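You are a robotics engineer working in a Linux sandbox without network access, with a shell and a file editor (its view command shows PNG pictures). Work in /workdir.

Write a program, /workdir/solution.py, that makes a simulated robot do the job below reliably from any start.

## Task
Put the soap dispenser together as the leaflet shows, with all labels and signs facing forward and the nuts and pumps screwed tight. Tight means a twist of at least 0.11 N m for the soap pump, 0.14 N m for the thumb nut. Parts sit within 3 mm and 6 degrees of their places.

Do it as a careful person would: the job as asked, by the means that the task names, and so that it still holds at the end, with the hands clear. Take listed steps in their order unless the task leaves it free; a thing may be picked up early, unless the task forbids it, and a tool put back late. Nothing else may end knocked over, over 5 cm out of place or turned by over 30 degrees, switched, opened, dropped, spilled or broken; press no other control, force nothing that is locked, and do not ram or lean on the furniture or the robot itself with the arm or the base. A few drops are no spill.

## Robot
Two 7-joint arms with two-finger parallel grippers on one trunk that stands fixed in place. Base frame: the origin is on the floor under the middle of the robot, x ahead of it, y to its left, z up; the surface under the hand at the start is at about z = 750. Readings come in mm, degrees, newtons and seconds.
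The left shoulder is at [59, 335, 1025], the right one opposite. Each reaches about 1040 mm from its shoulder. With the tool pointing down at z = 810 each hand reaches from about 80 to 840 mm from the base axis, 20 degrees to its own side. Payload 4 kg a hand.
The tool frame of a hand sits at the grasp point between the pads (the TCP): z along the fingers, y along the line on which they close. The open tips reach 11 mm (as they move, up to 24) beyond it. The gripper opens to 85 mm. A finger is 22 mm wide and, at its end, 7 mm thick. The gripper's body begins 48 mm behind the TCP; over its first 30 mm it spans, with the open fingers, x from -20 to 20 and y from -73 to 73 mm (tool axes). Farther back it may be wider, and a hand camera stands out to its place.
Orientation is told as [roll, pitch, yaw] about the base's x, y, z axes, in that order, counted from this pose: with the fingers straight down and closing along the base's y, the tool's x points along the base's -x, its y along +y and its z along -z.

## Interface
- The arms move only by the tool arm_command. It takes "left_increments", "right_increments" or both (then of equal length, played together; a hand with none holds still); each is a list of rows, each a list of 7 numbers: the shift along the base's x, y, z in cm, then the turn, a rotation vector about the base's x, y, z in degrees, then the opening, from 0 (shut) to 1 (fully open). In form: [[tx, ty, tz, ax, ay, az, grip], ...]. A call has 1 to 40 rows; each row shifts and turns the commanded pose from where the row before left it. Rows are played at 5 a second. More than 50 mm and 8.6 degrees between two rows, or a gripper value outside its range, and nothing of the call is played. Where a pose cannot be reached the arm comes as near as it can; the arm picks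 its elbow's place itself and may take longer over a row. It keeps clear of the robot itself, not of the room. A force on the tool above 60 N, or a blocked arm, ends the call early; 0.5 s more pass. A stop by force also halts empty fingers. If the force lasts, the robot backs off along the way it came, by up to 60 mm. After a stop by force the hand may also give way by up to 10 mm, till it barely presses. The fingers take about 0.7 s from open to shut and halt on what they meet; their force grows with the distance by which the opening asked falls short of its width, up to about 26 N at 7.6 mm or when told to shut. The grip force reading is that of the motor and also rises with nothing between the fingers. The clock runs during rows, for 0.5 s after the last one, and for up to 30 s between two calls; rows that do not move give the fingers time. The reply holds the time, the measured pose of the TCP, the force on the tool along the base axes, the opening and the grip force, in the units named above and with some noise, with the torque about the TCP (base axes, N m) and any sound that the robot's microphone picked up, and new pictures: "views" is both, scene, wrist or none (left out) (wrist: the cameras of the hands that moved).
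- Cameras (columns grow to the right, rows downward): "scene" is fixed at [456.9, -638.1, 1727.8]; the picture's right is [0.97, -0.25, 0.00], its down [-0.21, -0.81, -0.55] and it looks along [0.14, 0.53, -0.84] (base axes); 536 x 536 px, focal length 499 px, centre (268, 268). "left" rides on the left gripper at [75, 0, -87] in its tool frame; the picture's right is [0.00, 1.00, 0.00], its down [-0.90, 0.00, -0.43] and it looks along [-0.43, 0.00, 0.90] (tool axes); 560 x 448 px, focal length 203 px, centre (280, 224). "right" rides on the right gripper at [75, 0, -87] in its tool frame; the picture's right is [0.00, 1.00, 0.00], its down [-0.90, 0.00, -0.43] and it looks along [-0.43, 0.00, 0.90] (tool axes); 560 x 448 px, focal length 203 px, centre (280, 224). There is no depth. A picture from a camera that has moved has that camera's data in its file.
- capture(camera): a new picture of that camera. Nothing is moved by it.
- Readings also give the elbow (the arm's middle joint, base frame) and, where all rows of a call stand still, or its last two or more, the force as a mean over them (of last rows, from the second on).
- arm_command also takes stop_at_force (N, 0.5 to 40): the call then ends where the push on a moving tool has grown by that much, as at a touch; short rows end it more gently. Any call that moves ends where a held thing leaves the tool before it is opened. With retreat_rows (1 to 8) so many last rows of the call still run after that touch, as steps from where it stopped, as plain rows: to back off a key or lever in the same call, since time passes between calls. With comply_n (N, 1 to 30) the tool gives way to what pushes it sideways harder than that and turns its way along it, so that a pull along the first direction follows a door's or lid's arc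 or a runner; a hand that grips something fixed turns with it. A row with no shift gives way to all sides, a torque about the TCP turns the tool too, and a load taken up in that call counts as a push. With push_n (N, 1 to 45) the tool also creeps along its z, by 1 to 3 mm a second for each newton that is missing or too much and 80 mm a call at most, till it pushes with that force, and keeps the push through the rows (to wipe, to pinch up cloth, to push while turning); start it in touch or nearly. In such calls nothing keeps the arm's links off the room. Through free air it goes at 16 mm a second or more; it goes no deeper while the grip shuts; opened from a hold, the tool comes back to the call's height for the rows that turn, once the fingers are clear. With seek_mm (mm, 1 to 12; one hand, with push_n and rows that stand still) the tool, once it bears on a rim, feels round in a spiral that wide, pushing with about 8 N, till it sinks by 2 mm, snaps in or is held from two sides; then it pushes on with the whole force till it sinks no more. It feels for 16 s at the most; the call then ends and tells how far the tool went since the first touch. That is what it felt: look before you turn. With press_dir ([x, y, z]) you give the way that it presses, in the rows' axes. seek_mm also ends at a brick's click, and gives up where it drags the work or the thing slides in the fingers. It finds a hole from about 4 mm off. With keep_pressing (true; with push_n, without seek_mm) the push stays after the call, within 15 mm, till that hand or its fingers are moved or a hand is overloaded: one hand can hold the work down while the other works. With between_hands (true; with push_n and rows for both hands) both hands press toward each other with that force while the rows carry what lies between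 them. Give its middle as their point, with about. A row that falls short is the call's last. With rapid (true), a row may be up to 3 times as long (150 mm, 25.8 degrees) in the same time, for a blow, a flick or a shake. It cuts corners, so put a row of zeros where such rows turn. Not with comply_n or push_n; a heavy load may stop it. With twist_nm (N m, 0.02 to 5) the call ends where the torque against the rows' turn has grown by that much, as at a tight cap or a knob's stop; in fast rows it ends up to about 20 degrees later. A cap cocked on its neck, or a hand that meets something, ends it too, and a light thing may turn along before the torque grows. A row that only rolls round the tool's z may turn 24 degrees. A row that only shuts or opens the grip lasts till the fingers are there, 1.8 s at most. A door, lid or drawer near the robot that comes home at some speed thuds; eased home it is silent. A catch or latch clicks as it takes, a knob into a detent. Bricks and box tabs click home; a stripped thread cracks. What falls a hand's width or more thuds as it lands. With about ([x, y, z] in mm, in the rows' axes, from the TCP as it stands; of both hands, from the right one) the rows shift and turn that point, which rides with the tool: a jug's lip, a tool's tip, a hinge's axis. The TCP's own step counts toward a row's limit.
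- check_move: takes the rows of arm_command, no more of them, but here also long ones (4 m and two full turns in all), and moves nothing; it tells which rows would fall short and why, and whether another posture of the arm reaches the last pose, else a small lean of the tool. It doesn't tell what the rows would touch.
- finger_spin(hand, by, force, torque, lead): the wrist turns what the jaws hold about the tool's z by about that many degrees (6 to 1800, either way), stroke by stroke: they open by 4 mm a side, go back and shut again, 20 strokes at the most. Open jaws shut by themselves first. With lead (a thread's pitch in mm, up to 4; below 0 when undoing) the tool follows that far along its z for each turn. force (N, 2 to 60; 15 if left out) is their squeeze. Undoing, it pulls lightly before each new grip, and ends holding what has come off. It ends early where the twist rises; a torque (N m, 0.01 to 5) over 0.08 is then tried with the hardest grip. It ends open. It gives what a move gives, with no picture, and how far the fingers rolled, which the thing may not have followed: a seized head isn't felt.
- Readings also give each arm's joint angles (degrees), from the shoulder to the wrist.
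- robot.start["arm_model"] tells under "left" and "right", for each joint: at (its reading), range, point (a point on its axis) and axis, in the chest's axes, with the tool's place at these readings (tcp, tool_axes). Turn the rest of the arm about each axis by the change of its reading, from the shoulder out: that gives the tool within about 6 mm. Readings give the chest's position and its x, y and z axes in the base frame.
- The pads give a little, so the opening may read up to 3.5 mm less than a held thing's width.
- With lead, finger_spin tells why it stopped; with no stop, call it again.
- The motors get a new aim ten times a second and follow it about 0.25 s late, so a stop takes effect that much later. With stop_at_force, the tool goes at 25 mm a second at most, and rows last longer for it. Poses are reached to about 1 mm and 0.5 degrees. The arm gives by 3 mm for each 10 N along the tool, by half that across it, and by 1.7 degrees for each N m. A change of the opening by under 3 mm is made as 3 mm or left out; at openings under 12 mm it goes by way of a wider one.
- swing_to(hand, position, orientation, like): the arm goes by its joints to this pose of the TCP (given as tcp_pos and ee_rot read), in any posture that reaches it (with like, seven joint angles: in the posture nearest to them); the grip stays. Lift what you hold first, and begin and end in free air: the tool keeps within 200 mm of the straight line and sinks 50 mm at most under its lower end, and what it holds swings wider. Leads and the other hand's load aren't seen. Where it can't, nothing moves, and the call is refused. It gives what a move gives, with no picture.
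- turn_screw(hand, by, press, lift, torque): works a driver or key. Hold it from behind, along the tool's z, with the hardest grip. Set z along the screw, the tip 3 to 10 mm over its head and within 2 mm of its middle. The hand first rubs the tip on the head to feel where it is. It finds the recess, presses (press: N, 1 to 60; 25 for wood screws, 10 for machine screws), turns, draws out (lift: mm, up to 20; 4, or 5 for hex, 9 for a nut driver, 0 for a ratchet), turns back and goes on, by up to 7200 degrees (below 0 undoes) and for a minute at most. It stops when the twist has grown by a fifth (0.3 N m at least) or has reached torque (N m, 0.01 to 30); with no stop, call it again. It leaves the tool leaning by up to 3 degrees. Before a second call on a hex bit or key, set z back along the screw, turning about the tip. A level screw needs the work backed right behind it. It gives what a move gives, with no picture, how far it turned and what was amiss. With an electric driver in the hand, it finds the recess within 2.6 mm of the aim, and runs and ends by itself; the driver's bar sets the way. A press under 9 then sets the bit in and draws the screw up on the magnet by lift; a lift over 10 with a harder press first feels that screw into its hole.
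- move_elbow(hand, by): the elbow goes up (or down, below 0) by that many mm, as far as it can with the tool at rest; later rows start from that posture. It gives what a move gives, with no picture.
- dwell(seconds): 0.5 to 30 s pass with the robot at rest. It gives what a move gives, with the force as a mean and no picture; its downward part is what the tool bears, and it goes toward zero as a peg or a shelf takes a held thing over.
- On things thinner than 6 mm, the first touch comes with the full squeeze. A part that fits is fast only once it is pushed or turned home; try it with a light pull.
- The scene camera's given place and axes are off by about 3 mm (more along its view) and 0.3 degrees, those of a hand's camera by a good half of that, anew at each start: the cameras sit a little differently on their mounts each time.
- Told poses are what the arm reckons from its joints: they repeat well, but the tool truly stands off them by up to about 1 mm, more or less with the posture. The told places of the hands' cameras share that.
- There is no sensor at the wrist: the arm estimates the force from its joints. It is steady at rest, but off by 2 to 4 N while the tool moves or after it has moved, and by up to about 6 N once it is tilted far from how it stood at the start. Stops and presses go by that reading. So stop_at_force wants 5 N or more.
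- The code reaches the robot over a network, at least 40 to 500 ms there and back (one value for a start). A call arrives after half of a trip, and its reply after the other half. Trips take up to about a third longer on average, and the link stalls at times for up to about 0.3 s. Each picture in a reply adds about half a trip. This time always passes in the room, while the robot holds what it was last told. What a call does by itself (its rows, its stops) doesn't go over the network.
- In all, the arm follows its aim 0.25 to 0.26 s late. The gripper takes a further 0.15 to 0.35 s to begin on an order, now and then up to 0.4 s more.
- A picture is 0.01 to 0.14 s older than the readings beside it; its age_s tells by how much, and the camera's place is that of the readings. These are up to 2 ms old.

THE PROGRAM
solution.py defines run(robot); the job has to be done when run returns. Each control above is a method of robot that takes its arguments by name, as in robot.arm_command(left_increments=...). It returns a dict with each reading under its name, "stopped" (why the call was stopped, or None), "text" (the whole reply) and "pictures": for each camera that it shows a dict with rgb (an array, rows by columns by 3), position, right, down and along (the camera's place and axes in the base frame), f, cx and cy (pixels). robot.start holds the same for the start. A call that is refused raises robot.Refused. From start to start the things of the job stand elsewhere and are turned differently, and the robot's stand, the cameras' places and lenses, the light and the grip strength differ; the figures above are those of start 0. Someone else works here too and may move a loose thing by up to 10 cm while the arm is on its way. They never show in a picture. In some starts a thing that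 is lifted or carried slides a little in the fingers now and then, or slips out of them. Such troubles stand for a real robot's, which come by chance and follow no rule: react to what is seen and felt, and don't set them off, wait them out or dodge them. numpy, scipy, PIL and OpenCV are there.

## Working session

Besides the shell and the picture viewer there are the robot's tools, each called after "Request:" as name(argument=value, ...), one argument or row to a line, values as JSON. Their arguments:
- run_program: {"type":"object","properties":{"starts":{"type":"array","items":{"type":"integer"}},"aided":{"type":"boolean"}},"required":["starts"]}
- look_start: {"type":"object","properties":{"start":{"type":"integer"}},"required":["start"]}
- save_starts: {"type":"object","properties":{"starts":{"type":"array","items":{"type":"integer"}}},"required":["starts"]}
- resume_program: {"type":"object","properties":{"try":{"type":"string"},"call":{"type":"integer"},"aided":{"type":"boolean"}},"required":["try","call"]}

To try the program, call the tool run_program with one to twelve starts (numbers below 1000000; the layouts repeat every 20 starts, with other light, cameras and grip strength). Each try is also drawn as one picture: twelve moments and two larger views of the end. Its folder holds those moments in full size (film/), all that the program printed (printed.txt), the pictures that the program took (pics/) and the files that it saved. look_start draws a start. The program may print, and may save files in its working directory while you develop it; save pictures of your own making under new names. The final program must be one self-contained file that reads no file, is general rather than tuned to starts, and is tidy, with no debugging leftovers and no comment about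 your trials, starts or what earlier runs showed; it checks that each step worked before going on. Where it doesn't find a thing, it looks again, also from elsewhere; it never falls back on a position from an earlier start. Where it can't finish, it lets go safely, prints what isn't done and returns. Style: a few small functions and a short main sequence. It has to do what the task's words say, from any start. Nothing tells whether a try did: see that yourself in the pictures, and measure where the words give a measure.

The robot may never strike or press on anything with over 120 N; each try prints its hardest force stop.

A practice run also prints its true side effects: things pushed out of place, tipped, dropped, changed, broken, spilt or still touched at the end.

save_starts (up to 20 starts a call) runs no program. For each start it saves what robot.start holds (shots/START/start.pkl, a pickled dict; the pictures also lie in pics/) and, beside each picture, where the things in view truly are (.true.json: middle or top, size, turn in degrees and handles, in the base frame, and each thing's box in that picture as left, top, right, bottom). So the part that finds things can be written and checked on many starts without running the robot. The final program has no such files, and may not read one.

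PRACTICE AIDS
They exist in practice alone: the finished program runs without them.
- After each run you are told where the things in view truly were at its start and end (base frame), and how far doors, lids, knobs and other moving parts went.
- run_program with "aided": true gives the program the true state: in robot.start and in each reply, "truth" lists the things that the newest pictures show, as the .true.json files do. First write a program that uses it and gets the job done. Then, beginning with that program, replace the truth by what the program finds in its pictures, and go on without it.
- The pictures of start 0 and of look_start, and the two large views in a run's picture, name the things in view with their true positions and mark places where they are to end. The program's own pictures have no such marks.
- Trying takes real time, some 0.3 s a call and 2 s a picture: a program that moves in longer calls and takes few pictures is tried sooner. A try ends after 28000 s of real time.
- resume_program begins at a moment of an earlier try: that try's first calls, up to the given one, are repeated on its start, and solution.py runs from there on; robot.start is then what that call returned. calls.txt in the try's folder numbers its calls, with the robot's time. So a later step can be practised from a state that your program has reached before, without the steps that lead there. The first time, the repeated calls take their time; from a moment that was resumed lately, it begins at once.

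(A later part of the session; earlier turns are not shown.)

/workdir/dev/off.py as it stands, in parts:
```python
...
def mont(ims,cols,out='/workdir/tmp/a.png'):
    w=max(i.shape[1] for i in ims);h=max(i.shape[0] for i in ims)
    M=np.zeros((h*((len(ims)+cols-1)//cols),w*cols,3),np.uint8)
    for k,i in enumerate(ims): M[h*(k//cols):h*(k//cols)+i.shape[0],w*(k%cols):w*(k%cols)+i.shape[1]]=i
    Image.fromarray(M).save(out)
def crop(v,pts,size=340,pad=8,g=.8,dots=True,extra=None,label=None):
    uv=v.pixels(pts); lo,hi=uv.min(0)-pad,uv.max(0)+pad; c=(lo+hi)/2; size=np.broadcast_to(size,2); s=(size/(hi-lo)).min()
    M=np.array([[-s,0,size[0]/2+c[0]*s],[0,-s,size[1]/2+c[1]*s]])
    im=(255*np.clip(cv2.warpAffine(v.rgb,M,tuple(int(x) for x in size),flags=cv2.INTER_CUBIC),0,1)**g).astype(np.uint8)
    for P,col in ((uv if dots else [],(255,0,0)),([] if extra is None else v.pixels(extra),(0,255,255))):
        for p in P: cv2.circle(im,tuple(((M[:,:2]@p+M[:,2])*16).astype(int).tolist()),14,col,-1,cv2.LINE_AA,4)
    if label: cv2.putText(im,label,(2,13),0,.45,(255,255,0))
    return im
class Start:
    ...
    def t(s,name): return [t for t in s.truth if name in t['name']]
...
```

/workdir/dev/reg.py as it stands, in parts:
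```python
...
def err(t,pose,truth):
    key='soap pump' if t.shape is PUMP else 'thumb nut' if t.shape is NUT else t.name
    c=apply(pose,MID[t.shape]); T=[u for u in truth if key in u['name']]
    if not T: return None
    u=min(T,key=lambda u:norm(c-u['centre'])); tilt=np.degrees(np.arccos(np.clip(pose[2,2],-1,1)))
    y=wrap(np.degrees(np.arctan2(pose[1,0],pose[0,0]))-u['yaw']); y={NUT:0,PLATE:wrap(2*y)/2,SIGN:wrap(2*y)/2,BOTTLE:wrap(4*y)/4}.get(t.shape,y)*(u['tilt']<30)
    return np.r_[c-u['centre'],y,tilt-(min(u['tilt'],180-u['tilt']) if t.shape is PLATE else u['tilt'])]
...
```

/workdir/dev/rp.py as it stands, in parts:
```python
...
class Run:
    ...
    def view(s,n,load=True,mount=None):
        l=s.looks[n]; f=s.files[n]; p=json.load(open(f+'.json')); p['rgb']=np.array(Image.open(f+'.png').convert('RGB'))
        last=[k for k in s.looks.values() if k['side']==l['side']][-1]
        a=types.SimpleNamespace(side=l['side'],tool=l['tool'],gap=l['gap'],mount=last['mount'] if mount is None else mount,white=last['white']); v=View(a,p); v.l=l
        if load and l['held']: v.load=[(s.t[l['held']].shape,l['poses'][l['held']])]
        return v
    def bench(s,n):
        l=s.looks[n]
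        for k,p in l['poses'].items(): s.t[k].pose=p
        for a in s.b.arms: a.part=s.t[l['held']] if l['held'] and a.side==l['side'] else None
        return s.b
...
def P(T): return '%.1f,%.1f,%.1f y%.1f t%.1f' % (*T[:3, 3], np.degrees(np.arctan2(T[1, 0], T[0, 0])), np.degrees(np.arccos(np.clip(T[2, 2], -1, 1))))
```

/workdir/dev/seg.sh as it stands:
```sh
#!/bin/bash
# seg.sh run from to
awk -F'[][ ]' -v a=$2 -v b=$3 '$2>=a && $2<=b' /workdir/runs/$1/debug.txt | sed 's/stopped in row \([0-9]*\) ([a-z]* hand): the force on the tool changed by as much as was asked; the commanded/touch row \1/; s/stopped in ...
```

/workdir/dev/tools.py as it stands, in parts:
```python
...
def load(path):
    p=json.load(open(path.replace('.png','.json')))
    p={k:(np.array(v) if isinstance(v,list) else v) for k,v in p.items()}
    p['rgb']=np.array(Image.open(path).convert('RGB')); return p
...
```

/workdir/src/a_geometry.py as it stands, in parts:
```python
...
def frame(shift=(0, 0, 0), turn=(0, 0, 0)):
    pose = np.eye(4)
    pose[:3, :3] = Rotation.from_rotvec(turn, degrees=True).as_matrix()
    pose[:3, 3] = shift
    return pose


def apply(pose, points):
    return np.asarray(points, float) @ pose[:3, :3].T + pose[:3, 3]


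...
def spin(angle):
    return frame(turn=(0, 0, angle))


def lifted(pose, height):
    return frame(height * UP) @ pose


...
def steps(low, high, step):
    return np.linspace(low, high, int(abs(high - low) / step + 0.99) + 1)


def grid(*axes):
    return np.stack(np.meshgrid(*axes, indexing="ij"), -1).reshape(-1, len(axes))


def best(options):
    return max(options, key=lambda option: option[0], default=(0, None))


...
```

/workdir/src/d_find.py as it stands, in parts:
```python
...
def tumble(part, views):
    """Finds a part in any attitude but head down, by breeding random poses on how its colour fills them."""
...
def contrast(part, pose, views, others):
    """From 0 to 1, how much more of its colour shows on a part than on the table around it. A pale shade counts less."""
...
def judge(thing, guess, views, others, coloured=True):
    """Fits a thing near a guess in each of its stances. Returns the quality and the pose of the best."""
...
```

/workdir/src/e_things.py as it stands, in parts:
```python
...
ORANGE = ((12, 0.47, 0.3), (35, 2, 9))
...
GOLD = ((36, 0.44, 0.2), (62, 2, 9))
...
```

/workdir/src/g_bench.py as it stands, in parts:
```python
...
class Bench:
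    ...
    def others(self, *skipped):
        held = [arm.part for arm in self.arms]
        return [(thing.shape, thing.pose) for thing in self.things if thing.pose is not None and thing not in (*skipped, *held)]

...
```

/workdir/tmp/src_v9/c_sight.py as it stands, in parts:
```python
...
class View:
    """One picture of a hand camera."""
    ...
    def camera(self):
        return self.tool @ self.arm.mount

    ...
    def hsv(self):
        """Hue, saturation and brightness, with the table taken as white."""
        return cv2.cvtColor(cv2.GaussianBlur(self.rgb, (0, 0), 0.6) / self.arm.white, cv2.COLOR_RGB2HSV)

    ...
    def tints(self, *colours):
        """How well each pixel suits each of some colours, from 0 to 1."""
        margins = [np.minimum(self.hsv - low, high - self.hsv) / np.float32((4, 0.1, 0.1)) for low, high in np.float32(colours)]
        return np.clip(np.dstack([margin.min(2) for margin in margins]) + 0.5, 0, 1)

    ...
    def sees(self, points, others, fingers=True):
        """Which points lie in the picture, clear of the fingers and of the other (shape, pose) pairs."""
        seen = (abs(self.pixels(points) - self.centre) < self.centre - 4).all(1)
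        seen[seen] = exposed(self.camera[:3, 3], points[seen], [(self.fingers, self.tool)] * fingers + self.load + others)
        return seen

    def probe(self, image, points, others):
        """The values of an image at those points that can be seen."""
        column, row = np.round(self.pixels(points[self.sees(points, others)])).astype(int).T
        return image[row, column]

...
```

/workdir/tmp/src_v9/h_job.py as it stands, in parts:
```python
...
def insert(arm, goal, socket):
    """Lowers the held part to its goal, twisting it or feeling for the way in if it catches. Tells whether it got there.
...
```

```bash
cd /workdir; grep -n "60 N\|force on the tool" runs/062_start147/debug.txt | grep -v "changed by as much" | cut -c1-260 | head; grep -n "unwind\|     ->" runs/062_start142/debug.txt | sed -n 8,30p | cut -c1-200
```

```text
277:[154 528s]    > arm_command l stopped in row 1 (left hand): the force on the tool passed its limit at 60 N (the readings are from  stops so far: 1, the hardest at 60 N [452.6, 93.4, 819.1] F [-1.5, -0.6, 6.6] [0.27, -0.01, -0.1] gap 0.0
278:[155 530s]    > arm_command l  stops so far: 1, the hardest at 60 N [452.2, 93.6, 817.7] F [-0.2, -1.6, 2.0] [0.31, 0.1, -0.04] gap 57.9
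280:[156 532s]    > arm_command l  stops so far: 1, the hardest at 60 N [452.3, 93.5, 984.1] F [0.3, -0.1, 2.0] [-0.09, 0.11, -0.17] gap 57.9
281:[157 537s]    > arm_command l  stops so far: 1, the hardest at 60 N [487.6, 128.8, 974.0] F [0.9, 0.5, 1.8] [-0.09, 0.04, -0.23] gap 84.8
282:[158 538s]    > arm_command l  stops so far: 1, the hardest at 60 N [487.5, 128.8, 974.3] F [1.0, 0.5, 1.7] [-0.09, 0.05, -0.23] gap 84.8
284:[159 544s]    > arm_command l  stops so far: 1, the hardest at 60 N [411.6, 48.0, 974.1] F [0.9, -1.1, 0.1] [0.25, -0.05, -0.2] gap 84.8
285:[160 545s]    > arm_command l  stops so far: 1, the hardest at 60 N [411.6, 48.0, 974.2] F [1.1, -1.1, 0.1] [0.24, -0.02, -0.2] gap 84.8
290:[161 559s]    > arm_command l  stops so far: 1, the hardest at 60 N [509.0, 32.9, 974.8] F [0.3, -0.6, 0.6] [0.04, 0.09, -0.13] gap 84.8
291:[162 560s]    > arm_command l  stops so far: 1, the hardest at 60 N [508.8, 32.9, 974.8] F [0.1, -0.5, 0.6] [0.02, 0.07, -0.12] gap 84.8
296:[163 564s]    > arm_command l  stops so far: 1, the hardest at 60 N [460.5, 14.6, 960.4] F [-0.2, -1.3, -0.2] [0.43, -0.11, -0.14] gap 84.8
105:[65 201s]      -> l 429.9,510.2,1109.4 lean -0,-0 yaw -180 roll -30/-19 [-14.3, 13.4, 15.8, 79.8, -3.7, 87.4, 29.9]
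151:[72 247s]  unwind r 430.2,-510.6,1110.3 lean 0,0 yaw 180 roll 31/19 [-10.4, 13.7, 21.3, 79.6, -5.0, 87.9, 31.0]
152:[73 248s]      -> r 430.1,-510.4,1110.5 lean 0,0 yaw 180 roll 30/19 [-12.6, 13.5, 18.2, 79.5, -4.2, 87.8, 30.1]
175:[97 306s]  unwind l 430.3,510.0,1110.2 lean 0,-0 yaw -180 roll -30/-19 [-13.0, 13.2, 17.6, 79.9, -4.1, 87.3, 30.3]
176:[98 307s]      -> l 430.3,509.7,1110.3 lean 0,-0 yaw -180 roll -30/-19 [-12.9, 13.2, 17.6, 79.9, -4.1, 87.3, 30.2]
222:[105 353s]  unwind r 430.6,-510.6,1110.0 lean 0,-0 yaw -180 roll 31/20 [-10.2, 13.6, 21.4, 79.8, -5.0, 87.5, 31.4]
223:[106 354s]      -> r 430.6,-510.4,1110.2 lean 0,-0 yaw -180 roll 30/19 [-12.5, 13.4, 18.3, 79.7, -4.2, 87.5, 30.5]
250:[132 439s]  unwind l 529.8,169.1,974.5 lean 0,-0 yaw 47 roll -69/-107 [-18.0, 58.5, -90.2, 80.4, 59.1, 95.1, 69.0]
251:[134 444s]      -> l 529.9,168.6,1029.4 lean 0,-0 yaw 47 roll -110/-108 [12.3, 27.0, -10.9, 74.8, 5.2, 78.3, 109.9]
254:[136 453s]  unwind l 581.4,199.5,971.6 lean -11,-4 yaw -48 roll 116/143 [34.1, 34.5, 44.2, 82.3, -36.5, 71.6, -116.2]
255:[138 458s]      -> l 581.6,199.8,1033.5 lean -11,-4 yaw -48 roll 139/144 [5.2, 27.9, -4.5, 73.4, -8.6, 73.0, -139.1]
271:[157 523s]  unwind l 530.4,169.4,973.3 lean 0,0 yaw 48 roll -68/-107 [-17.9, 58.9, -90.4, 80.2, 59.4, 95.5, 68.4]
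272:[159 528s]      -> l 529.9,169.6,1029.3 lean 0,-0 yaw 48 roll -110/-107 [12.5, 27.2, -10.6, 74.6, 5.2, 78.7, 109.5]
275:[161 537s]  unwind l 584.3,200.6,975.1 lean -11,-4 yaw -48 roll 116/143 [33.9, 34.6, 44.4, 81.5, -36.4, 72.2, -116.5]
276:[163 542s]      -> l 584.2,200.4,1032.0 lean -11,-4 yaw -48 roll 139/144 [5.6, 28.3, -3.9, 72.9, -8.6, 73.2, -139.0]
290:[181 602s]  unwind l 471.4,346.2,975.2 lean 0,-0 yaw 68 roll -61/-106 [-48.5, 54.2, -95.8, 96.9, 53.9, 90.7, 61.4]
291:[183 609s]      -> l 472.2,346.6,1021.2 lean -0,-0 yaw 68 roll -111/-107 [-12.3, 16.3, -12.8, 92.4, 3.7, 71.6, 110.6]
321:[213 675s]  unwind l 429.8,510.3,1110.6 lean -0,0 yaw 180 roll -31/-20 [-11.6, 13.5, 19.6, 79.7, -4.6, 87.7, 31.0]
322:[214 676s]      -> l 429.9,510.3,1110.6 lean -0,0 yaw 180 roll -30/-20 [-14.0, 13.4, 16.4, 79.6, -3.8, 87.7, 30.1]
368:[221 722s]  unwind r 429.4,-510.9,1110.2 lean -0,0 yaw -180 roll 32/20 [-7.8, 13.6, 24.7, 79.9, -5.7, 87.7, 32.2]
369:[222 723s]      -> r 429.2,-511.0,1110.1 lean -0,0 yaw -180 roll 30/20 [-14.0, 13.3, 16.3, 79.7, -3.7, 87.5, 30.2]
420:[268 854s]  unwind l 594.5,321.1,969.0 lean -0,0 yaw -48 roll 113/139 [24.5, 38.4, 44.3, 74.8, -26.6, 77.2, -112.6]
421:[270 858s]      -> l 594.3,321.1,1027.7 lean -0,0 yaw -48 roll 130/138 [4.5, 31.9, 7.0, 66.3, -3.9, 82.0, -130.0]
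```

```bash
cd /workdir; dev/seg.sh 062_start147 125 156 220 | grep -v "IN_PLACE" | tail -32; python3 - <<'E'
import pickle
d=pickle.load(open('runs/062_start142/looks.pkl','rb'))
for c in d['calls']:
    if 143<=c[0]<=147: print(c[0],c[3]['left_tcp_pos'],c[3]['left_joint angles'],c[3]['left_elbow'])
E
```

```text
[125 428s]  look l 459.8,12.6,850.6 lean -0,-0 yaw 87 roll -52/-47
[125 428s]   find stand 4 v True q 0.64/0.64 n1 407.6,-62.6,750.0 y95.6 t0.0 ERR [ 1.6 -0.6  0.5] y-0 T0 0.5s
[125 428s]   find shampoo refill 4 v True q 0.75/0.75 n1 466.1,140.4,782.4 y-1.4 t90.0 ERR [ 0.4 -0.1 -0.5] y-0 T90 0.7s
[125 428s]   orient shampoo refill False  m 0 -7 -9 0 466.1,140.4,782.4 y-1.4 t90.0 ERR [ 0.4 -0.1 -0.5] y-0 T90
[129 442s]  look l 523.5,79.5,850.0 lean 0,-0 yaw -174 roll 23/43
[129 442s]   find stand 5 v True q 0.64/0.64 n1 407.5,-62.6,750.0 y95.6 t0.0 ERR [ 1.5 -0.6  0.5] y-0 T0 0.6s
[129 442s]   find shampoo refill 5 v True q 0.75/0.75 n1 466.1,140.3,782.3 y-1.3 t89.7 ERR [ 0.4 -0.1 -0.4] y-0 T90 0.8s
[129 442s]   orient shampoo refill False  m 0 -7 -9 0 466.1,140.3,782.3 y-1.3 t89.7 ERR [ 0.4 -0.1 -0.4] y-0 T90
[133 455s]  look l 452.4,131.7,851.3 lean -0,-0 yaw -79 roll 101/138
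[133 455s]   find stand 6 v True q 0.63/0.63 n1 407.6,-62.6,750.0 y95.6 t0.0 ERR [ 1.6 -0.6  0.5] y-0 T0 0.7s
[133 455s]   find shampoo refill 6 v True q 0.74/0.74 n1 466.2,140.3,782.5 y-1.4 t89.7 ERR [ 0.4 -0.2 -0.2] y-0 T90 1.0s
[133 455s]   orient shampoo refill False  m 0 -7 -9 0 466.2,140.3,782.5 y-1.4 t89.7 ERR [ 0.4 -0.2 -0.2] y-0 T90
[139 477s]  look l 404.5,82.1,900.9 lean -0,0 yaw -9 roll -104/-144
[139 477s]   find stand 7 v True q 0.63/0.63 n1 407.6,-62.6,750.0 y95.5 t0.0 ERR [ 1.6 -0.6  0.5] y-0 T0 0.7s
[139 477s]   find shampoo refill 7 v True q 0.71/0.71 n1 466.2,140.3,782.6 y-1.4 t89.8 ERR [ 0.4 -0.2 -0.2] y-0 T90 1.1s
[139 477s]   orient shampoo refill False  m 0 -7 -8 0 466.2,140.3,782.6 y-1.4 t89.8 ERR [ 0.4 -0.2 -0.2] y-0 T90
[145 498s]  look l 507.3,32.4,851.8 lean -0,0 yaw 137 roll -18/-3
[145 498s]   find stand 8 v True q 0.63/0.63 n1 407.5,-62.6,750.0 y95.5 t0.0 ERR [ 1.5 -0.6  0.5] y-0 T0 0.9s
[145 498s]   find shampoo refill 8 v True q 0.71/0.71 n1 466.1,140.3,782.6 y-1.3 t89.8 ERR [ 0.4 -0.2 -0.2] y-0 T90 1.3s
[145 498s]   orient shampoo refill False  m 0 -8 -8 0 466.1,140.3,782.6 y-1.3 t89.8 ERR [ 0.4 -0.2 -0.2] y-0 T90
[145 498s] PLAN shampoo refill left grip [  0.   28.5  45.  -90.    0.   90. ]  to stand -70.0,16.0,12.0 y0.0 t0.0 rolls 45 164 7.1s
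[149 514s]  look l 451.6,96.0,983.9 lean -1,-29 yaw 89 roll -29/-15
[149 514s]   find shampoo refill 1 v True q 0.66/0.66 n1 466.5,140.5,782.7 y-1.8 t90.1 ERR [ 0.4 -0.  -0.4] y-1 T90 0.2s
[152 522s]  look l 452.2,95.8,863.8 lean -1,-28 yaw 88 roll -16/17
[152 522s]   find shampoo refill 2 v True q 0.71/0.71 n1 466.0,140.6,782.9 y-1.4 t90.1 ERR [ 0.4  0.1 -0.3] y-0 T90 0.4s
[154 528s]    > l stopped in row 1 (left hand): the force on the tool passed its limit at 60 N (the readings are from  stops so far: 1, the hardest at 60 N [452.6, 93.4, 819.1] F [-1.5, -0.6, 6.6] [0.27, -0.01, -0.1] gap
[155 530s]    > l  stops so far: 1, the hardest at 60 N [452.2, 93.6, 817.7] F [-0.2, -1.6, 2.0] [0.31, 0.1, -0.04] gap 57.9
[155 530s] TROUBLE the fingers did not close on it @ grasp<pick<advance<assemble<run<run<<module>
[156 532s]    > l  stops so far: 1, the hardest at 60 N [452.3, 93.5, 984.1] F [0.3, -0.1, 2.0] [-0.09, 0.11, -0.17] gap 57.9
143 [582.7, 200.1, 794.5] [5.0, 44.1, -5.2, 93.1, -10.2, 37.6, -132.7] [352.1, 310.0, 1327.0]
144 [582.6, 199.6, 822.6] [5.4, 41.3, -4.6, 92.1, -10.3, 41.3, -133.3] [337.2, 309.1, 1341.2]
145 [582.7, 200.1, 995.0] [5.6, 29.2, -3.9, 78.3, -9.0, 66.8, -137.8] [264.9, 315.9, 1392.0]
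146 [433.1, 66.5, 1006.8] [14.9, 56.1, -84.7, 145.0, 114.8, 117.2, -152.6] [397.1, 252.0, 1265.0]
147 [583.3, 199.7, 994.2] [-26.0, 49.4, -75.3, 76.2, 42.4, 78.1, -175.3] [339.1, 477.9, 1303.1]
```

```bash
cd /workdir; dev/seg.sh 062_start150 375 440 230 | grep -v "  find\|orient\|IN_PLACE" | tail -32; python3 - <<'E'
import pickle
d=pickle.load(open('runs/062_start150/looks.pkl','rb'))
for c in d['calls']:
    if 'reach' in (c[3].get('stopped') or '') : 
      for e in d['calls']:
        if c[0]-1<=e[0]<=c[0]: s=e[2]; print(e[0],e[3][s+'_tcp_pos'],e[3][s+'_joint angles'],e[3][s+'_elbow'])
E
grep -c "fell short" runs/0{42,43,49,53,61}_*/debug.txt | grep -v ":0"
```

```text
[376 1277s]  look r 480.7,-160.9,969.2 lean -0,-0 yaw 89 roll -100/-121
[379 1287s]  look r 480.5,-162.2,830.8 lean 0,0 yaw 89 roll -93/-124
[382 1294s]  picked body wash refill r 480.1,-162.3,830.1 lean 0,0 yaw 89 roll -92/-124 gap 48.0
[385 1309s]    > r  right hand out of reach, approached as far as the arm can: row 1 (row 1: joint 4 at its end (1 is at the shoulder); short by 8.0 mm and 8.0 degrees) [408.3, -164.9, 1034.1] F [-2.3, -1.1, -4.2] [-0.1, -0.75, 0.
[385 1309s] TROUBLE the arm fell short @ follow<travel<look_from<home_in<put<advance<assemble<run
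[385 1309s] ===== RESULT body wash refill None
[385 1309s] ===== parking
[389 1330s]    > r touch row 6  [480.8, -161.2, 802.5] F [-2.1, 1.5, -1.6] [-0.39, -0.33, 0.07] gap 48.0
[389 1330s]  let go r 480.8,-161.2,802.5 lean -0,-0 yaw 89 roll -144/-125 21.5,94.1,24.8 y-92.6 t90.0
[394 1344s] ===== done parking True
[394 1344s] END cpu 459
runs/043_start64/debug.txt:6
```

```bash
cd /workdir; grep "PLAN body\|fell short\|out of reach" runs/062_start150/debug.txt | tail -9 | cut -c1-250; grep "PLAN\|fell short\|out of reach" runs/043_start64/debug.txt | grep -B2 "fell short" | cut -c1-250 | head -20; python3 - <<'E'
import pickle
d=pickle.load(open('runs/062_start150/looks.pkl','rb'))
for e in d['calls']:
    if 382<=e[0]<=387: s=e[2]; print(e[0],e[3][s+'_tcp_pos'],e[3][s+'_ee_rot'],e[3][s+'_joint angles'],e[3][s+'_elbow'])
import pickle
s=pickle.load(open('shots/0/start.pkl','rb')); print(s['arm_model']['left']['range'])
E
```

```text
[323 1080s] PLAN body wash refill right grip [ -0.  -28.5  45.   90.   -0.  -90. ]  to stand 70.0,16.0,12.0 y0.0 t0.0 rolls -125 125 1.4s
[335 1131s]    > arm_command r  right hand out of reach, approached as far as the arm can: row 1 (row 1: joint 4 at its end (1 is at the shoulder); short by 7.0 mm and 7.0 degrees) [407.4, -163.8, 1034.1] F [-3.0, -1.8, -3.5] [-0.11, -0.86, 0.35] gap
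[335 1131s] TROUBLE the arm fell short @ follow<travel<look_from<home_in<put<advance<assemble<run
[346 1168s] PLAN body wash refill right grip [ -0.  -28.5  45.   90.   -0.  -90. ]  to stand 70.0,16.0,12.0 y0.0 t0.0 rolls -125 125 1.3s
[360 1218s]    > arm_command r  right hand out of reach, approached as far as the arm can: row 1 (row 1: joint 4 at its end (1 is at the shoulder); short by 8.0 mm and 8.0 degrees) [408.2, -166.3, 1034.9] F [-1.5, -1.1, -3.5] [-0.03, -0.71, 0.29] gap
[360 1218s] TROUBLE the arm fell short @ follow<travel<look_from<home_in<put<advance<assemble<run
[371 1255s] PLAN body wash refill right grip [ -0.  -28.5  45.   90.   -0.  -90. ]  to stand 70.0,16.0,12.0 y0.0 t0.0 rolls -125 125 4.5s
[385 1309s]    > arm_command r  right hand out of reach, approached as far as the arm can: row 1 (row 1: joint 4 at its end (1 is at the shoulder); short by 8.0 mm and 8.0 degrees) [408.3, -164.9, 1034.1] F [-2.3, -1.1, -4.2] [-0.1, -0.75, 0.15] gap 
[385 1309s] TROUBLE the arm fell short @ follow<travel<look_from<home_in<put<advance<assemble<run
[895 2386s]    > arm_command l  left hand out of reach, approached as far as the arm can: row 38 (row 38: joint 6, 7 at its end (1 is at the shoulder); short by 7.0 mm and 7.0 degrees) [377.5, 103.9, 996.8] F [1.3, -0.1, 0.3] [-0.11, 0.36, 0.03] gap 
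[896 2387s]    > arm_command l  left hand out of reach, approached as far as the arm can: row 1 (row 1: joint 6, 7 at its end (1 is at the shoulder); short by 8.0 mm and 8.0 degrees) [376.5, 104.0, 996.8] F [1.1, 0.6, 0.0] [-0.09, 0.5, -0.06] gap 52.
[896 2387s] TROUBLE the arm fell short @ follow<travel<look_from<home_in<put<advance<persist
[897 2388s]    > arm_command l  left hand out of reach, approached as far as the arm can: row 1 (row 1: joint 6, 7 at its end (1 is at the shoulder); short by 19.0 mm and 0.0 degrees) [375.0, 103.6, 1005.3] F [1.6, -0.2, -0.3] [0.05, 0.25, -0.11] gap
[897 2388s] TROUBLE the arm fell short @ follow<rise<unwind<travel<recover<persist
[898 2389s]    > arm_command l  left hand out of reach, approached as far as the arm can: row 1 (row 1: joint 6, 7 at its end (1 is at the shoulder); short by 13.0 mm and 0.0 degrees) [373.0, 102.8, 1015.7] F [1.5, -0.2, -0.8] [-0.15, 0.25, -0.12] ga
[898 2389s] TROUBLE the arm fell short @ follow<rise<unwind<travel<recover<persist
[899 2390s]    > arm_command l  left hand out of reach, approached as far as the arm can: row 1 (row 1: joint 6, 7 at its end (1 is at the shoulder); short by 30.0 mm and 0.0 degrees) [371.6, 103.1, 1021.3] F [0.8, -0.5, -1.0] [-0.13, 0.23, -0.2] gap
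[899 2390s] TROUBLE the arm fell short @ follow<rise<unwind<travel<recover<persist
[900 2391s]    > arm_command l  left hand out of reach, approached as far as the arm can: row 1 (row 1: joint 6, 7 at its end (1 is at the shoulder); short by 21.0 mm and 0.0 degrees) [369.7, 102.8, 1030.5] F [0.6, 0.0, 0.1] [-0.05, 0.33, -0.16] gap 
[900 2391s] TROUBLE the arm fell short @ follow<rise<unwind<travel<recover<persist
[901 2391s]    > arm_command l  left hand out of reach, approached as far as the arm can: row 1 (row 1: joint 6, 7 at its end (1 is at the shoulder); short by 16.0 mm and 0.0 degrees) [368.6, 103.3, 1035.7] F [1.0, -0.2, -0.7] [-0.13, 0.14, -0.09] ga
[901 2391s] TROUBLE the arm fell short @ follow<rise<unwind<travel<recover<persist
382 [480.1, -162.3, 830.1] [0.1, 0.0, 88.8] [39.5, 36.4, 27.0, 103.4, -22.2, 45.6, -92.5] [257.8, -174.1, 1362.0]
383 [480.0, -162.2, 1002.3] [0.0, 0.0, 88.8] [44.9, 23.5, 34.3, 88.4, -13.6, 72.3, -99.9] [186.2, -214.2, 1408.9]
384 [408.3, -164.8, 1034.1] [-50.0, -42.7, 61.1] [-7.9, 18.5, -85.8, 144.7, 94.0, 75.1, 78.3] [185.0, -359.0, 1426.0]
385 [408.3, -164.9, 1034.1] [-50.0, -42.7, 61.6] [-9.1, 18.4, -86.6, 145.0, 94.5, 74.5, 78.5] [183.9, -361.1, 1426.1]
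386 [480.4, -160.6, 1001.0] [-0.2, 0.1, 88.8] [-8.6, 29.4, -48.3, 86.5, 22.6, 74.1, -133.4] [259.3, -368.2, 1393.9]
387 [480.4, -160.8, 1001.2] [-0.2, 0.1, 88.9] [-8.7, 29.3, -48.3, 86.6, 22.6, 74.1, -133.2] [257.9, -368.0, 1394.0]
[[-175.0, 175.0], [-126.0, 126.0], [-175.0, 175.0], [2.0, 145.0], [-175.0, 175.0], [-117.0, 117.0], [-175.0, 175.0]]
```

```bash
cd /workdir; cat dev/reg.py; for a in "144 212 260" "148 55 100" "151 211 260" ; do set -- $a; echo "== $1"; dev/seg.sh 062_start$1 $2 $3 170 | grep "DROP\|look\|refill\|TROUBLE" | grep -v IN_PLACE | head -14; done
```

```text
"""offline regression: reg.py hold|find runs..."""
import sys,re; sys.path.insert(0,'/workdir/dev')
from rp import *
import rp
MID = {STAND: (0, 0, 67.5), BOTTLE: (0, 0, 67.5), PLATE: (0, 0, 4), NUT: (0, 0, 7), PUMP: (0, -7.5, -26), SIGN: (0, 0, 14), BOARD: (0, 0, 8), RACK: (0, 0, 59), LEAFLET: (0, 0, 133), REST: (0, 0, 10)}
def err(t,pose,truth):
    key='soap pump' if t.shape is PUMP else 'thumb nut' if t.shape is NUT else t.name
    c=apply(pose,MID[t.shape]); T=[u for u in truth if key in u['name']]
    if not T: return None
    u=min(T,key=lambda u:norm(c-u['centre'])); tilt=np.degrees(np.arccos(np.clip(pose[2,2],-1,1)))
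    y=wrap(np.degrees(np.arctan2(pose[1,0],pose[0,0]))-u['yaw']); y={NUT:0,PLATE:wrap(2*y)/2,SIGN:wrap(2*y)/2,BOTTLE:wrap(4*y)/4}.get(t.shape,y)*(u['tilt']<30)
    return np.r_[c-u['centre'],y,tilt-(min(u['tilt'],180-u['tilt']) if t.shape is PLATE else u['tilt'])]
def bad(e): return bool(e is not None and (norm(e[:2])>2.3 or abs(e[2])>2.5 or abs(e[3])>3.5 or abs(e[4])>3))
np.set_printoptions(precision=1,suppress=True,linewidth=200)
def holds(run,only=''):
    R=Run(run)
    for n,l in R.looks.items():
        if not l['held'] or only not in l['held']: continue
        t=R.t[l['held']]; v=R.view(n,False); t.pose=old=l['tool']@l['before']
        a=types.SimpleNamespace(part=t,tool=l['tool'],hold=l['before'],gap=l['gap']); Arm.check_hold(a,v)
        s=[fit(t.shape,p,[v],[],l['tool'],(0.2,0.2,0.2,.01,.01,.01))[0] for p in (old,t.pose)]; e0,e1=err(t,old,l['truth']),err(t,t.pose,l['truth'])
        if max(apart(old,t.pose))>.01 or bad(e1) or max(apart(l['hold'],l['before']))>.01: print(run[4:],n,t.name,'n%d'%len(v.contour(t.shape,old,[])[0]),'%.2f %.2f'%tuple(s),e0,e1,'BAD'*bad(e1),flush=True)
def episodes(run):
    R=Run(run); N=list(R.looks); picked=set(); seen=set()
    for line in open(R.dir+'/debug.txt'):
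        if m:=re.match(r'\[(\d+) \d+s\]  picked (.*) [lr] -?\d',line): picked.add(m[2])
        if m:=re.match(r'\[(\d+) \d+s\]   find (.*) (\d+) v',line):
            n,name,k=int(m[1]),m[2],int(m[3]); i=N.index(n) if n in N else None
            if i is None or i<12 or not R.t[name].loose or R.looks[n]['poses'][name] is None or (n,name) in seen: continue
            seen.add((n,name)); L=N[i-k+1:i+1]; b=R.bench(n); t=R.t[name]; t.pose=R.looks[L[0]]['poses'][name]; t.origin=t.pose if name in picked else None
            if t.pose is not None: yield R,b,t,L
def finds(run,only='',top=1300):
    tot=nb=0
    for R,b,t,L in episodes(run):
        if only not in t.name or L[-1]>top: continue
        V=[R.view(n) for n in L]; q,p=judge(t,t.pose,V,b.others(t)); truth=sum((R.looks[n]['truth'] for n in L),[]); e0,e=err(t,t.pose,truth),err(t,p,truth); tot+=1
        if bad(e) or q<.5: nb+=1; print(run[4:],L[-1],t.name,len(L),'v q%.2f'%q,e0,e,'BAD'*bad(e),flush=True)
    print(run,nb,'of',tot)
if __name__=='__main__':
    for r in sys.argv[3:]: dict(hold=holds,find=finds)[sys.argv[1]](r,sys.argv[2])
== 144
[212 702s] DROP conditioner refill 8 13 l 444.5,48.3,1083.4 lean 0,-0 yaw 158 roll 15/20
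[212 702s] TROUBLE it slipped out of the fingers @ _dropping<follow<travel<look_from<home_in<put<advance<assemble
[216 710s]  look l 449.8,119.9,1059.5 lean 0,-0 yaw 90 roll -56/-55
[218 714s]  look l 540.5,259.4,1059.2 lean 0,0 yaw 180 roll 6/14
[220 719s]  look l 450.3,330.4,1059.6 lean -0,0 yaw -90 roll 85/97
[224 729s]  look r 449.6,-120.7,1059.9 lean -0,0 yaw -90 roll 57/55
[226 733s]  look r 539.7,-260.7,1059.8 lean 0,0 yaw -180 roll -6/-14
[228 738s]  look r 449.3,-330.0,1059.9 lean 0,0 yaw 90 roll -85/-97
[228 738s]   find refill board 6 v True q 0.84/0.84 n1 505.5,370.8,750.0 y-90.0 t0.0 ERR [0.5 0.8 0. ] y0 T0 0.3s
[228 738s]   find conditioner refill 6 v False q 0.30/0.35 n13 None  16.8s
[228 738s]   find body wash refill 6 v True q 0.93/0.93 n1 565.5,370.7,758.1 y-177.1 t0.0 ERR [0.5 0.7 0.6] y-90 T0 0.6s
[228 738s]   orient body wash refill False  m 0 0 -2 0 565.5,370.7,758.1 y-177.1 t0.0 ERR [0.5 0.7 0.6] y-90 T0
[228 738s] TROUBLE it is nowhere to be seen @ locate<advance<assemble<run<run<<module><_run_code<_run_module_as_main
[228 738s] ===== RESULT conditioner refill False
== 148
[55 176s] DROP shampoo refill 3 8 l 450.5,-99.7,1082.9 lean 0,0 yaw 130 roll -0/1
[55 176s] TROUBLE it slipped out of the fingers @ _dropping<follow<travel<look_from<home_in<put<advance<assemble
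[59 182s]  look l 449.8,119.5,1059.9 lean -0,-0 yaw 90 roll -57/-55
[61 186s]  look l 539.3,259.7,1060.1 lean -0,-0 yaw 180 roll 5/14
[63 190s]  look l 450.2,330.6,1060.5 lean -0,-0 yaw -90 roll 84/97
[67 199s]  look r 449.7,-120.6,1059.0 lean -0,0 yaw -90 roll 57/55
[69 203s]  look r 539.8,-260.6,1059.1 lean 0,0 yaw -180 roll -6/-14
[71 207s]  look r 449.4,-330.0,1060.2 lean 0,0 yaw 90 roll -85/-97
[71 207s]   find refill board 6 v True q 0.79/0.79 n1 504.9,270.8,750.0 y-90.0 t0.0 ERR [-0.1  0.8  0. ] y0 T0 0.2s
[71 207s]   find shampoo refill 6 v False q 0.00/0.40 n17 None  20.7s
[71 207s]   find conditioner refill 6 v True q 0.85/0.85 n1 544.8,348.6,758.0 y174.8 t0.0 ERR [-0.2  0.6  0.5] y-90 T0 0.6s
[71 207s]   find body wash refill 6 v True q 0.88/0.88 n1 564.9,270.5,758.0 y93.7 t0.0 ERR [-0.1  0.5  0.5] y-179 T0 0.6s
[71 207s]   orient conditioner refill False  m 0 0 -2 0 544.8,348.6,758.0 y174.8 t0.0 ERR [-0.2  0.6  0.5] y-90 T0
[71 207s]   orient body wash refill False  m 0 -1 0 -2 564.9,270.5,758.0 y93.7 t0.0 ERR [-0.1  0.5  0.5] y-179 T0
== 151
[211 666s] DROP conditioner refill 0 5 l 386.6,84.7,1083.1 lean 0,-0 yaw 136 roll -4/0
[211 666s] TROUBLE it slipped out of the fingers @ _dropping<follow<travel<look_from<home_in<put<advance<assemble
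[215 673s]  look l 450.1,120.0,1060.2 lean -0,0 yaw 90 roll -58/-55
[217 678s]  look l 539.6,260.0,1060.2 lean -0,0 yaw -180 roll 5/14
[219 682s]  look l 449.5,329.6,1059.7 lean -0,-0 yaw -90 roll 84/97
[223 690s]  look r 449.8,-118.7,1059.5 lean 0,0 yaw -90 roll 57/55
[225 695s]  look r 540.0,-260.8,1060.1 lean 0,-0 yaw -180 roll -6/-14
[227 699s]  look r 449.7,-331.3,1059.2 lean 0,0 yaw 90 roll -84/-97
[227 699s]   find refill board 6 v True q 0.66/0.66 n1 404.9,220.6,750.0 y-89.9 t0.0  0.3s
[227 699s]   find conditioner refill 6 v False q 0.00/0.33 n17 None  20.2s
[227 699s]   find body wash refill 6 v True q 0.89/0.89 n1 465.3,220.4,758.0 y-86.3 t0.0 ERR [0.3 0.4 0.5] y1 T0 0.7s
[227 699s]   orient body wash refill False  m 0 -3 -1 -2 465.3,220.4,758.0 y-86.3 t0.0 ERR [0.3 0.4 0.5] y1 T0
[227 699s] TROUBLE it is nowhere to be seen @ locate<advance<assemble<run<run<<module><_run_code<_run_module_as_main
[227 699s] ===== RESULT conditioner refill False
```

```bash
cd /workdir; for s in 149 152; do echo "== $s"; n=$(grep "nowhere" runs/062_start$s/debug.txt | head -1 | sed 's/^\[\([0-9]*\).*/\1/'); dev/seg.sh 062_start$s $((n-30)) $n 170 | grep "DROP\|look\|refill\|TROUBLE" | grep -v IN_PLACE | tail -16; done
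```

```text
== 149
[245 730s]  look l 449.8,119.9,1059.4 lean 0,-0 yaw 90 roll -61/-55
[247 734s]  look l 540.0,259.6,1059.7 lean -0,-0 yaw 180 roll 1/14
[249 738s]  look l 449.4,330.3,1058.9 lean 0,0 yaw -90 roll 81/97
[253 747s]  look r 449.9,-121.5,1059.6 lean -0,-0 yaw -90 roll 58/55
[255 751s]  look r 539.7,-260.7,1059.2 lean 0,-0 yaw 180 roll -6/-14
[257 755s]  look r 449.6,-330.4,1059.3 lean 0,0 yaw 90 roll -84/-97
[257 755s]   find refill board 6 v True q 0.77/0.77 n1 555.0,171.4,750.0 y-89.9 t0.0  0.3s
[257 755s]   find conditioner refill 6 v True q 0.00/0.47 n17 798.6,141.0,774.0 y98.6 t90.0 ERR [16.4  4.1 -0. ] y180 T90 19.2s
[257 755s]   find body wash refill 6 v True q 0.88/0.88 n1 614.0,171.3,758.0 y-86.4 t0.0 ERR [0.  0.3 0.5] y2 T0 0.7s
[257 755s]   orient conditioner refill False  m 0 -1 -4 0 798.6,141.0,774.0 y98.6 t90.0 ERR [16.4  4.1 -0. ] y180 T90
[257 755s]   orient body wash refill False  m 2 -2 0 -3 614.0,171.3,758.0 y-86.4 t0.0 ERR [0.  0.3 0.5] y2 T0
[261 795s]  look l 852.8,211.7,982.2 lean -4,-25 yaw -83 roll 98/108
[263 802s]  look l 827.8,103.6,978.7 lean -7,-24 yaw 57 roll -106/-103
[263 802s]   find conditioner refill 2 v False q 0.19/0.34 n17 798.6,141.0,774.0 y98.6 t90.0 ERR [16.4  4.1 -0. ] y180 T90 8.6s
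[263 802s] TROUBLE it is nowhere to be seen @ locate<advance<assemble<run<run<<module><_run_code<_run_module_as_main
[263 802s] ===== RESULT conditioner refill False
== 152
[216 655s]  look l 450.3,119.9,1060.6 lean 0,-0 yaw 90 roll -59/-55
[218 660s]  look l 540.3,259.6,1060.3 lean 0,0 yaw -180 roll 4/15
[220 664s]  look l 450.8,330.8,1059.9 lean 0,0 yaw -90 roll 82/97
[224 673s]  look r 450.2,-120.3,1059.4 lean -0,-0 yaw -90 roll 57/55
[226 677s]  look r 540.2,-259.8,1059.8 lean 0,0 yaw -180 roll -6/-14
[228 681s]  look r 450.2,-329.9,1059.5 lean 0,0 yaw 90 roll -84/-97
[228 681s]   find refill board 6 v True q 0.75/0.75 n1 404.5,270.7,750.0 y-90.1 t0.0 ERR [-0.5  0.7  0. ] y-0 T0 0.3s
[228 681s]   find conditioner refill 6 v True q 0.00/0.79 n13 322.2,59.6,812.7 y-140.2 t112.7 ERR [-0.5  0.8 -0.3] y-88 T113 15.2s
[228 681s]   find body wash refill 6 v True q 0.88/0.88 n1 464.9,270.0,758.0 y-87.2 t0.0 ERR [-0.1 -0.   0.5] y-0 T0 0.7s
[228 681s]   orient conditioner refill False  m 0 0 -4 4 322.2,59.6,812.7 y-55.8 t112.7 ERR [-0.5  0.8 -0.3] y-4 T113
[228 681s]   orient body wash refill False  m 0 -3 -1 -1 464.9,270.0,758.0 y-87.2 t0.0 ERR [-0.1 -0.   0.5] y-0 T0
[232 719s]  look l 327.1,146.7,975.6 lean 0,-0 yaw -137 roll 74/87
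[234 727s]  look l 221.4,104.4,976.0 lean 0,-0 yaw 3 roll -122/-113
[234 727s]   find conditioner refill 2 v False q 0.35/0.35 n17 322.3,59.7,812.7 y-55.9 t112.7 ERR [-0.2  0.9 -0.3] y-4 T113 10.2s
[234 727s] TROUBLE it is nowhere to be seen @ locate<advance<assemble<run<run<<module><_run_code<_run_module_as_main
[234 727s] ===== RESULT conditioner refill False
```

```bash
cd /workdir; grep -n "def crop" -A14 dev/off.py; grep -n "def mont" -A8 dev/off.py; cat > tmp/u1.py <<'E'
import sys,time; sys.path.insert(0,'/workdir/dev')
from reg import *
C=[('144','conditioner',[216,218,220,224,226,228]),('148','shampoo',[59,61,63,67,69,71]),('151','conditioner',[215,217,219,223,225,227]),('152','conditioner',[232,234])]
I=[]
for s,k,L in C:
    R=Run('062_start'+s); t=R.t[k+' refill']; b=R.bench(L[-1]); V=[R.view(n) for n in L]; truth=sum((R.looks[n]['truth'] for n in L),[])
    c=[u for u in truth if u['name']==t.name][0]; print(s,c['centre'],c['tilt'],c['yaw'])
    p=tumble(t,V); print(' tumble',P(p),err(t,p,truth), 'contrast %.2f'%contrast(t,p,V,b.others(t)))
    F=np.array(c['centre'])+grid((-60,60),(-60,60),(-40,40))
    V.sort(key=lambda v:norm(v.camera[:3,3]-c['centre']))
    for v in V[:2]: I.append(crop(v,F,(340,272),5,.8,False,None,s))
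mont(I,4)
E
OMP_NUM_THREADS=1 python3 tmp/u1.py
```

```text
13:def crop(v,pts,size=340,pad=8,g=.8,dots=True,extra=None,label=None):
14-    uv=v.pixels(pts); lo,hi=uv.min(0)-pad,uv.max(0)+pad; c=(lo+hi)/2; size=np.broadcast_to(size,2); s=(size/(hi-lo)).min()
15-    M=np.array([[-s,0,size[0]/2+c[0]*s],[0,-s,size[1]/2+c[1]*s]])
16-    im=(255*np.clip(cv2.warpAffine(v.rgb,M,tuple(int(x) for x in size),flags=cv2.INTER_CUBIC),0,1)**g).astype(np.uint8)
17-    for P,col in ((uv if dots else [],(255,0,0)),([] if extra is None else v.pixels(extra),(0,255,255))):
18-        for p in P: cv2.circle(im,tuple(((M[:,:2]@p+M[:,2])*16).astype(int).tolist()),14,col,-1,cv2.LINE_AA,4)
19-    if label: cv2.putText(im,label,(2,13),0,.45,(255,255,0))
20-    return im
21-class Start:
22-    def __init__(s,n,ns,tags=None,cal=True):
23-        Rot=ns['Rotation']; s.n=n; log=pickle.load(open(f'/workdir/data/{n}.pkl','rb')); s.views=[]; s.arms={}; seen={}
24-        for tag,r in log:
25-            for t in r.get('truth',[]):
26-                if not any(k==t['name'] and np.linalg.norm(np.subtract(u['centre'],t['centre']))<15 for (k,_),u in seen.items()): seen[t['name'],len(seen)]=t
27-            for side,p in r['pictures'].items():
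8:def mont(ims,cols,out='/workdir/tmp/a.png'):
9-    w=max(i.shape[1] for i in ims);h=max(i.shape[0] for i in ims)
10-    M=np.zeros((h*((len(ims)+cols-1)//cols),w*cols,3),np.uint8)
11-    for k,i in enumerate(ims): M[h*(k//cols):h*(k//cols)+i.shape[0],w*(k%cols):w*(k%cols)+i.shape[1]]=i
12-    Image.fromarray(M).save(out)
13-def crop(v,pts,size=340,pad=8,g=.8,dots=True,extra=None,label=None):
14-    uv=v.pixels(pts); lo,hi=uv.min(0)-pad,uv.max(0)+pad; c=(lo+hi)/2; size=np.broadcast_to(size,2); s=(size/(hi-lo)).min()
15-    M=np.array([[-s,0,size[0]/2+c[0]*s],[0,-s,size[1]/2+c[1]*s]])
16-    im=(255*np.clip(cv2.warpAffine(v.rgb,M,tuple(int(x) for x in size),flags=cv2.INTER_CUBIC),0,1)**g).astype(np.uint8)
144 [427.0, 7.0, 808.0] 90 68.0
 tumble 452.4,70.6,777.4 y-73.8 t73.4 [  2.3   3.1 -11.3   0.  -16.6] contrast 1.00
148 [644.0, 58.0, 791.0] 111 88.0
 tumble 581.1,69.7,803.7 y94.2 t108.0 [ 0.9  4.2 -8.1  0.  -3. ] contrast 1.00
151 [335.0, 251.0, 806.0] 76 49.0
 tumble 257.9,258.6,776.6 y-129.5 t91.6 [-10.    0.9 -31.2   0.   15.6] contrast 0.79
152 [282.0, 106.0, 787.0] 113 -52.0
 tumble 264.0,490.7,779.7 y141.5 t94.5 [ 23.5 437.6 -12.6   0.  -18.5] contrast 0.47
```

View /workdir/tmp/a.png

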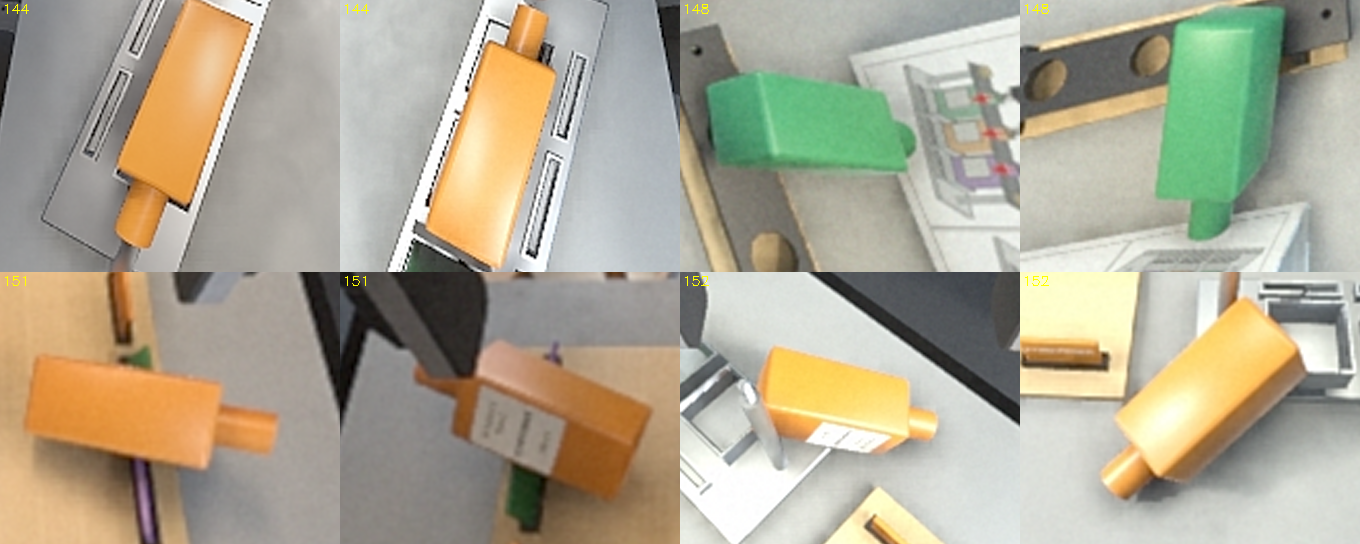

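```bash
cd /workdir; cat > tmp/u2.py <<'E'
import sys,time; sys.path.insert(0,'/workdir/dev')
from reg import *
R=Run('062_start152'); t=R.t['conditioner refill']; b=R.bench(232); V=[R.view(n) for n in (232,234)]; o=b.others(t)
print('152 share %.2f contrast %.2f'%(judge(t,t.pose,V,o,False)[0],contrast(t,t.pose,V,o)))
for v in V:
    h=v.probe(v.hsv,apply(t.pose,t.core),o); r=v.probe(v.rgb,apply(t.pose,t.core),o); print(np.percentile(h,[10,50,90],axis=0).T, (r[:,0]>.98).mean())
C=[('144','conditioner',[216,218,220,224,226,228]),('148','shampoo',[59,61,63,67,69,71]),('151','conditioner',[215,217,219,223,225,227])]
for s,k,L in C:
    R=Run('062_start'+s); t=R.t[k+' refill']; b=R.bench(L[-1]); V=[R.view(n) for n in L]; truth=sum((R.looks[n]['truth'] for n in L),[]); t.origin=frame(); o=b.others(t)
    p=tumble(t,V)
    for z in 0,10,20,30:
        t0=time.time(); q,r=best(judge(t,lifted(p,z)@spin(a),V,o) for a in (0,22,45,67)); q2,r2=judge(t,r,V,o)
        print(s,z,'%.2f'%q,err(t,r,truth),'%.2f'%q2,err(t,r2,truth),'%.0fs'%(time.time()-t0))
E
OMP_NUM_THREADS=1 python3 tmp/u2.py
```

```text
152 share 0.88 contrast 0.40
[[30.9 43.2 47. ]
 [ 0.4  0.6  0.7]
 [ 1.3  1.4  1.4]] 0.8181818181818182
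[[26.2 39.4 46.6]
 [ 0.3  0.6  0.7]
 [ 0.7  1.4  1.4]] 0.7
144 0 0.82 [ 0.5  0.9 -0.7 -0.  -0. ] 0.82 [ 0.5  0.9 -0.4 -0.  -0. ] 3s
144 10 0.82 [ 0.5  0.9 -0.4 -0.  -0. ] 0.82 [ 0.5  0.9 -0.4 -0.  -0. ] 3s
144 20 0.82 [ 0.6  0.9 -0.2 -0.   0. ] 0.82 [ 0.5  0.9 -0.4  0.  -0. ] 4s
144 30 0.51 [ 0.8  1.2 13.7 -0.   0.6] 0.82 [ 0.6  0.9 -0.1  0.   0. ] 4s
148 0 0.80 [ 0.1  0.6  0.   0.  -0.1] 0.80 [ 0.1  0.5  0.  -0.   0.1] 3s
148 10 0.80 [ 0.1  0.6  0.1  0.  -0.1] 0.80 [ 0.1  0.5  0.  -0.   0.1] 3s
148 20 0.51 [ 0.3  2.8  4.1  0.  -3.9] 0.80 [ 0.   0.6  0.1 -0.  -0.2] 3s
148 30 0.41 [ -1.2   1.7  20.2   0.  -21. ] 0.42 [ -1.1   1.7  16.4   0.  -21. ] 3s
151 0 0.19 [ -1.4  -1.8 -26.9   0.   14. ] 0.21 [ -1.1  -1.2 -24.    0.   14. ] 4s
151 10 0.21 [ -1.5  -1.4 -24.    0.   14. ] 0.22 [ -1.   -0.1 -24.    0.   14. ] 4s
151 20 0.29 [ 0.2 -0.6 -6.4  0.  15.4] 0.29 [ 0.3 -0.4 -5.8  0.  15.6] 3s
151 30 0.27 [ 0.9  1.3 -1.5  0.  15.2] 0.29 [ 1.   1.3 -1.9  0.  15.9] 3s
```

```bash
cd /workdir; cp -r src tmp/src_v10; cat > tmp/u3.py <<'E'
import sys,time; sys.path.insert(0,'/workdir/dev')
from reg import *
import os
def newhsv(v,k):
    w=View.__new__(View); w.__dict__.update({a:b for a,b in v.__dict__.items() if a!='hsv'}); h=v.hsv.copy(); h[...,0]-=k*(v.rgb[...,0]>0.98); w.hsv=h; return w
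for run in sorted(os.listdir('runs')):
    if run[:3] not in ('053','061','062'): continue
    R=Run(run); N=list(R.looks); v0=R.view(N[0])
    if v0.arm.white.max()<0.68: continue
    out={}; wood=np.zeros(4); cnt=0
    for n in N[14:110:3]:
        b=R.bench(n); v=R.view(n); w=newhsv(v,12)
        for name in 'conditioner refill','conditioner sign','left thumb nut','right thumb nut':
            t=R.t[name]
            if t.pose is None or v.sees(apply(t.pose,t.core),b.others(t)).mean()<.5: continue
            out.setdefault(name[-6:],[]).append([contrast(t,t.pose,[x],b.others(t)) for x in (v,w)])
        t=R.t['refill board']
        if t.pose is not None:
            pts=apply(t.pose,grid(steps(-105,105,5),steps(-50,90,5),[8])); a=[x.probe(x.tints(ORANGE,GOLD),pts,b.others(t)) for x in (v,w)]
            wood+=np.r_[a[0].sum(0),a[1].sum(0)]; cnt+=len(a[0])
    print(run[4:],'%.2f'%v0.arm.white.max(),{k:'%d>%d'%tuple(100*np.mean(x,0)) for k,x in out.items()},(100*wood/cnt).round(),flush=True)
E
OMP_NUM_THREADS=1 timeout 560 python3 tmp/u3.py
```

```text
start92 0.69 {'r sign': '99>99', 'mb nut': '94>94', 'refill': '97>97'} [0. 0. 0. 0.]
start97 0.68 {'r sign': '100>100', 'mb nut': '100>100', 'refill': '99>99'} [0. 0. 0. 0.]
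start106 0.78 {'r sign': '98>98', 'refill': '96>96', 'mb nut': '99>99'} [0. 0. 0. 0.]
start108 0.68 {'r sign': '100>100', 'mb nut': '100>100', 'refill': '100>100'} [0. 0. 0. 0.]
start109 0.69 {'refill': '99>99', 'r sign': '82>82', 'mb nut': '99>99'} [0. 0. 0. 0.]
start122 0.78 {'r sign': '99>100', 'refill': '92>92', 'mb nut': '99>99'} [0. 0. 0. 0.]
start142 0.73 {'r sign': '95>100', 'refill': '96>98', 'mb nut': '100>100'} [0. 0. 0. 0.]
start147 0.68 {'r sign': '93>99', 'refill': '100>100', 'mb nut': '99>99'} [2. 0. 2. 0.]
start148 0.72 {'r sign': '94>97', 'refill': '98>100', 'mb nut': '100>100'} [0. 1. 0. 1.]
start152 0.71 {'r sign': '100>100', 'refill': '75>87', 'mb nut': '94>94'} [0. 0. 0. 0.]
```

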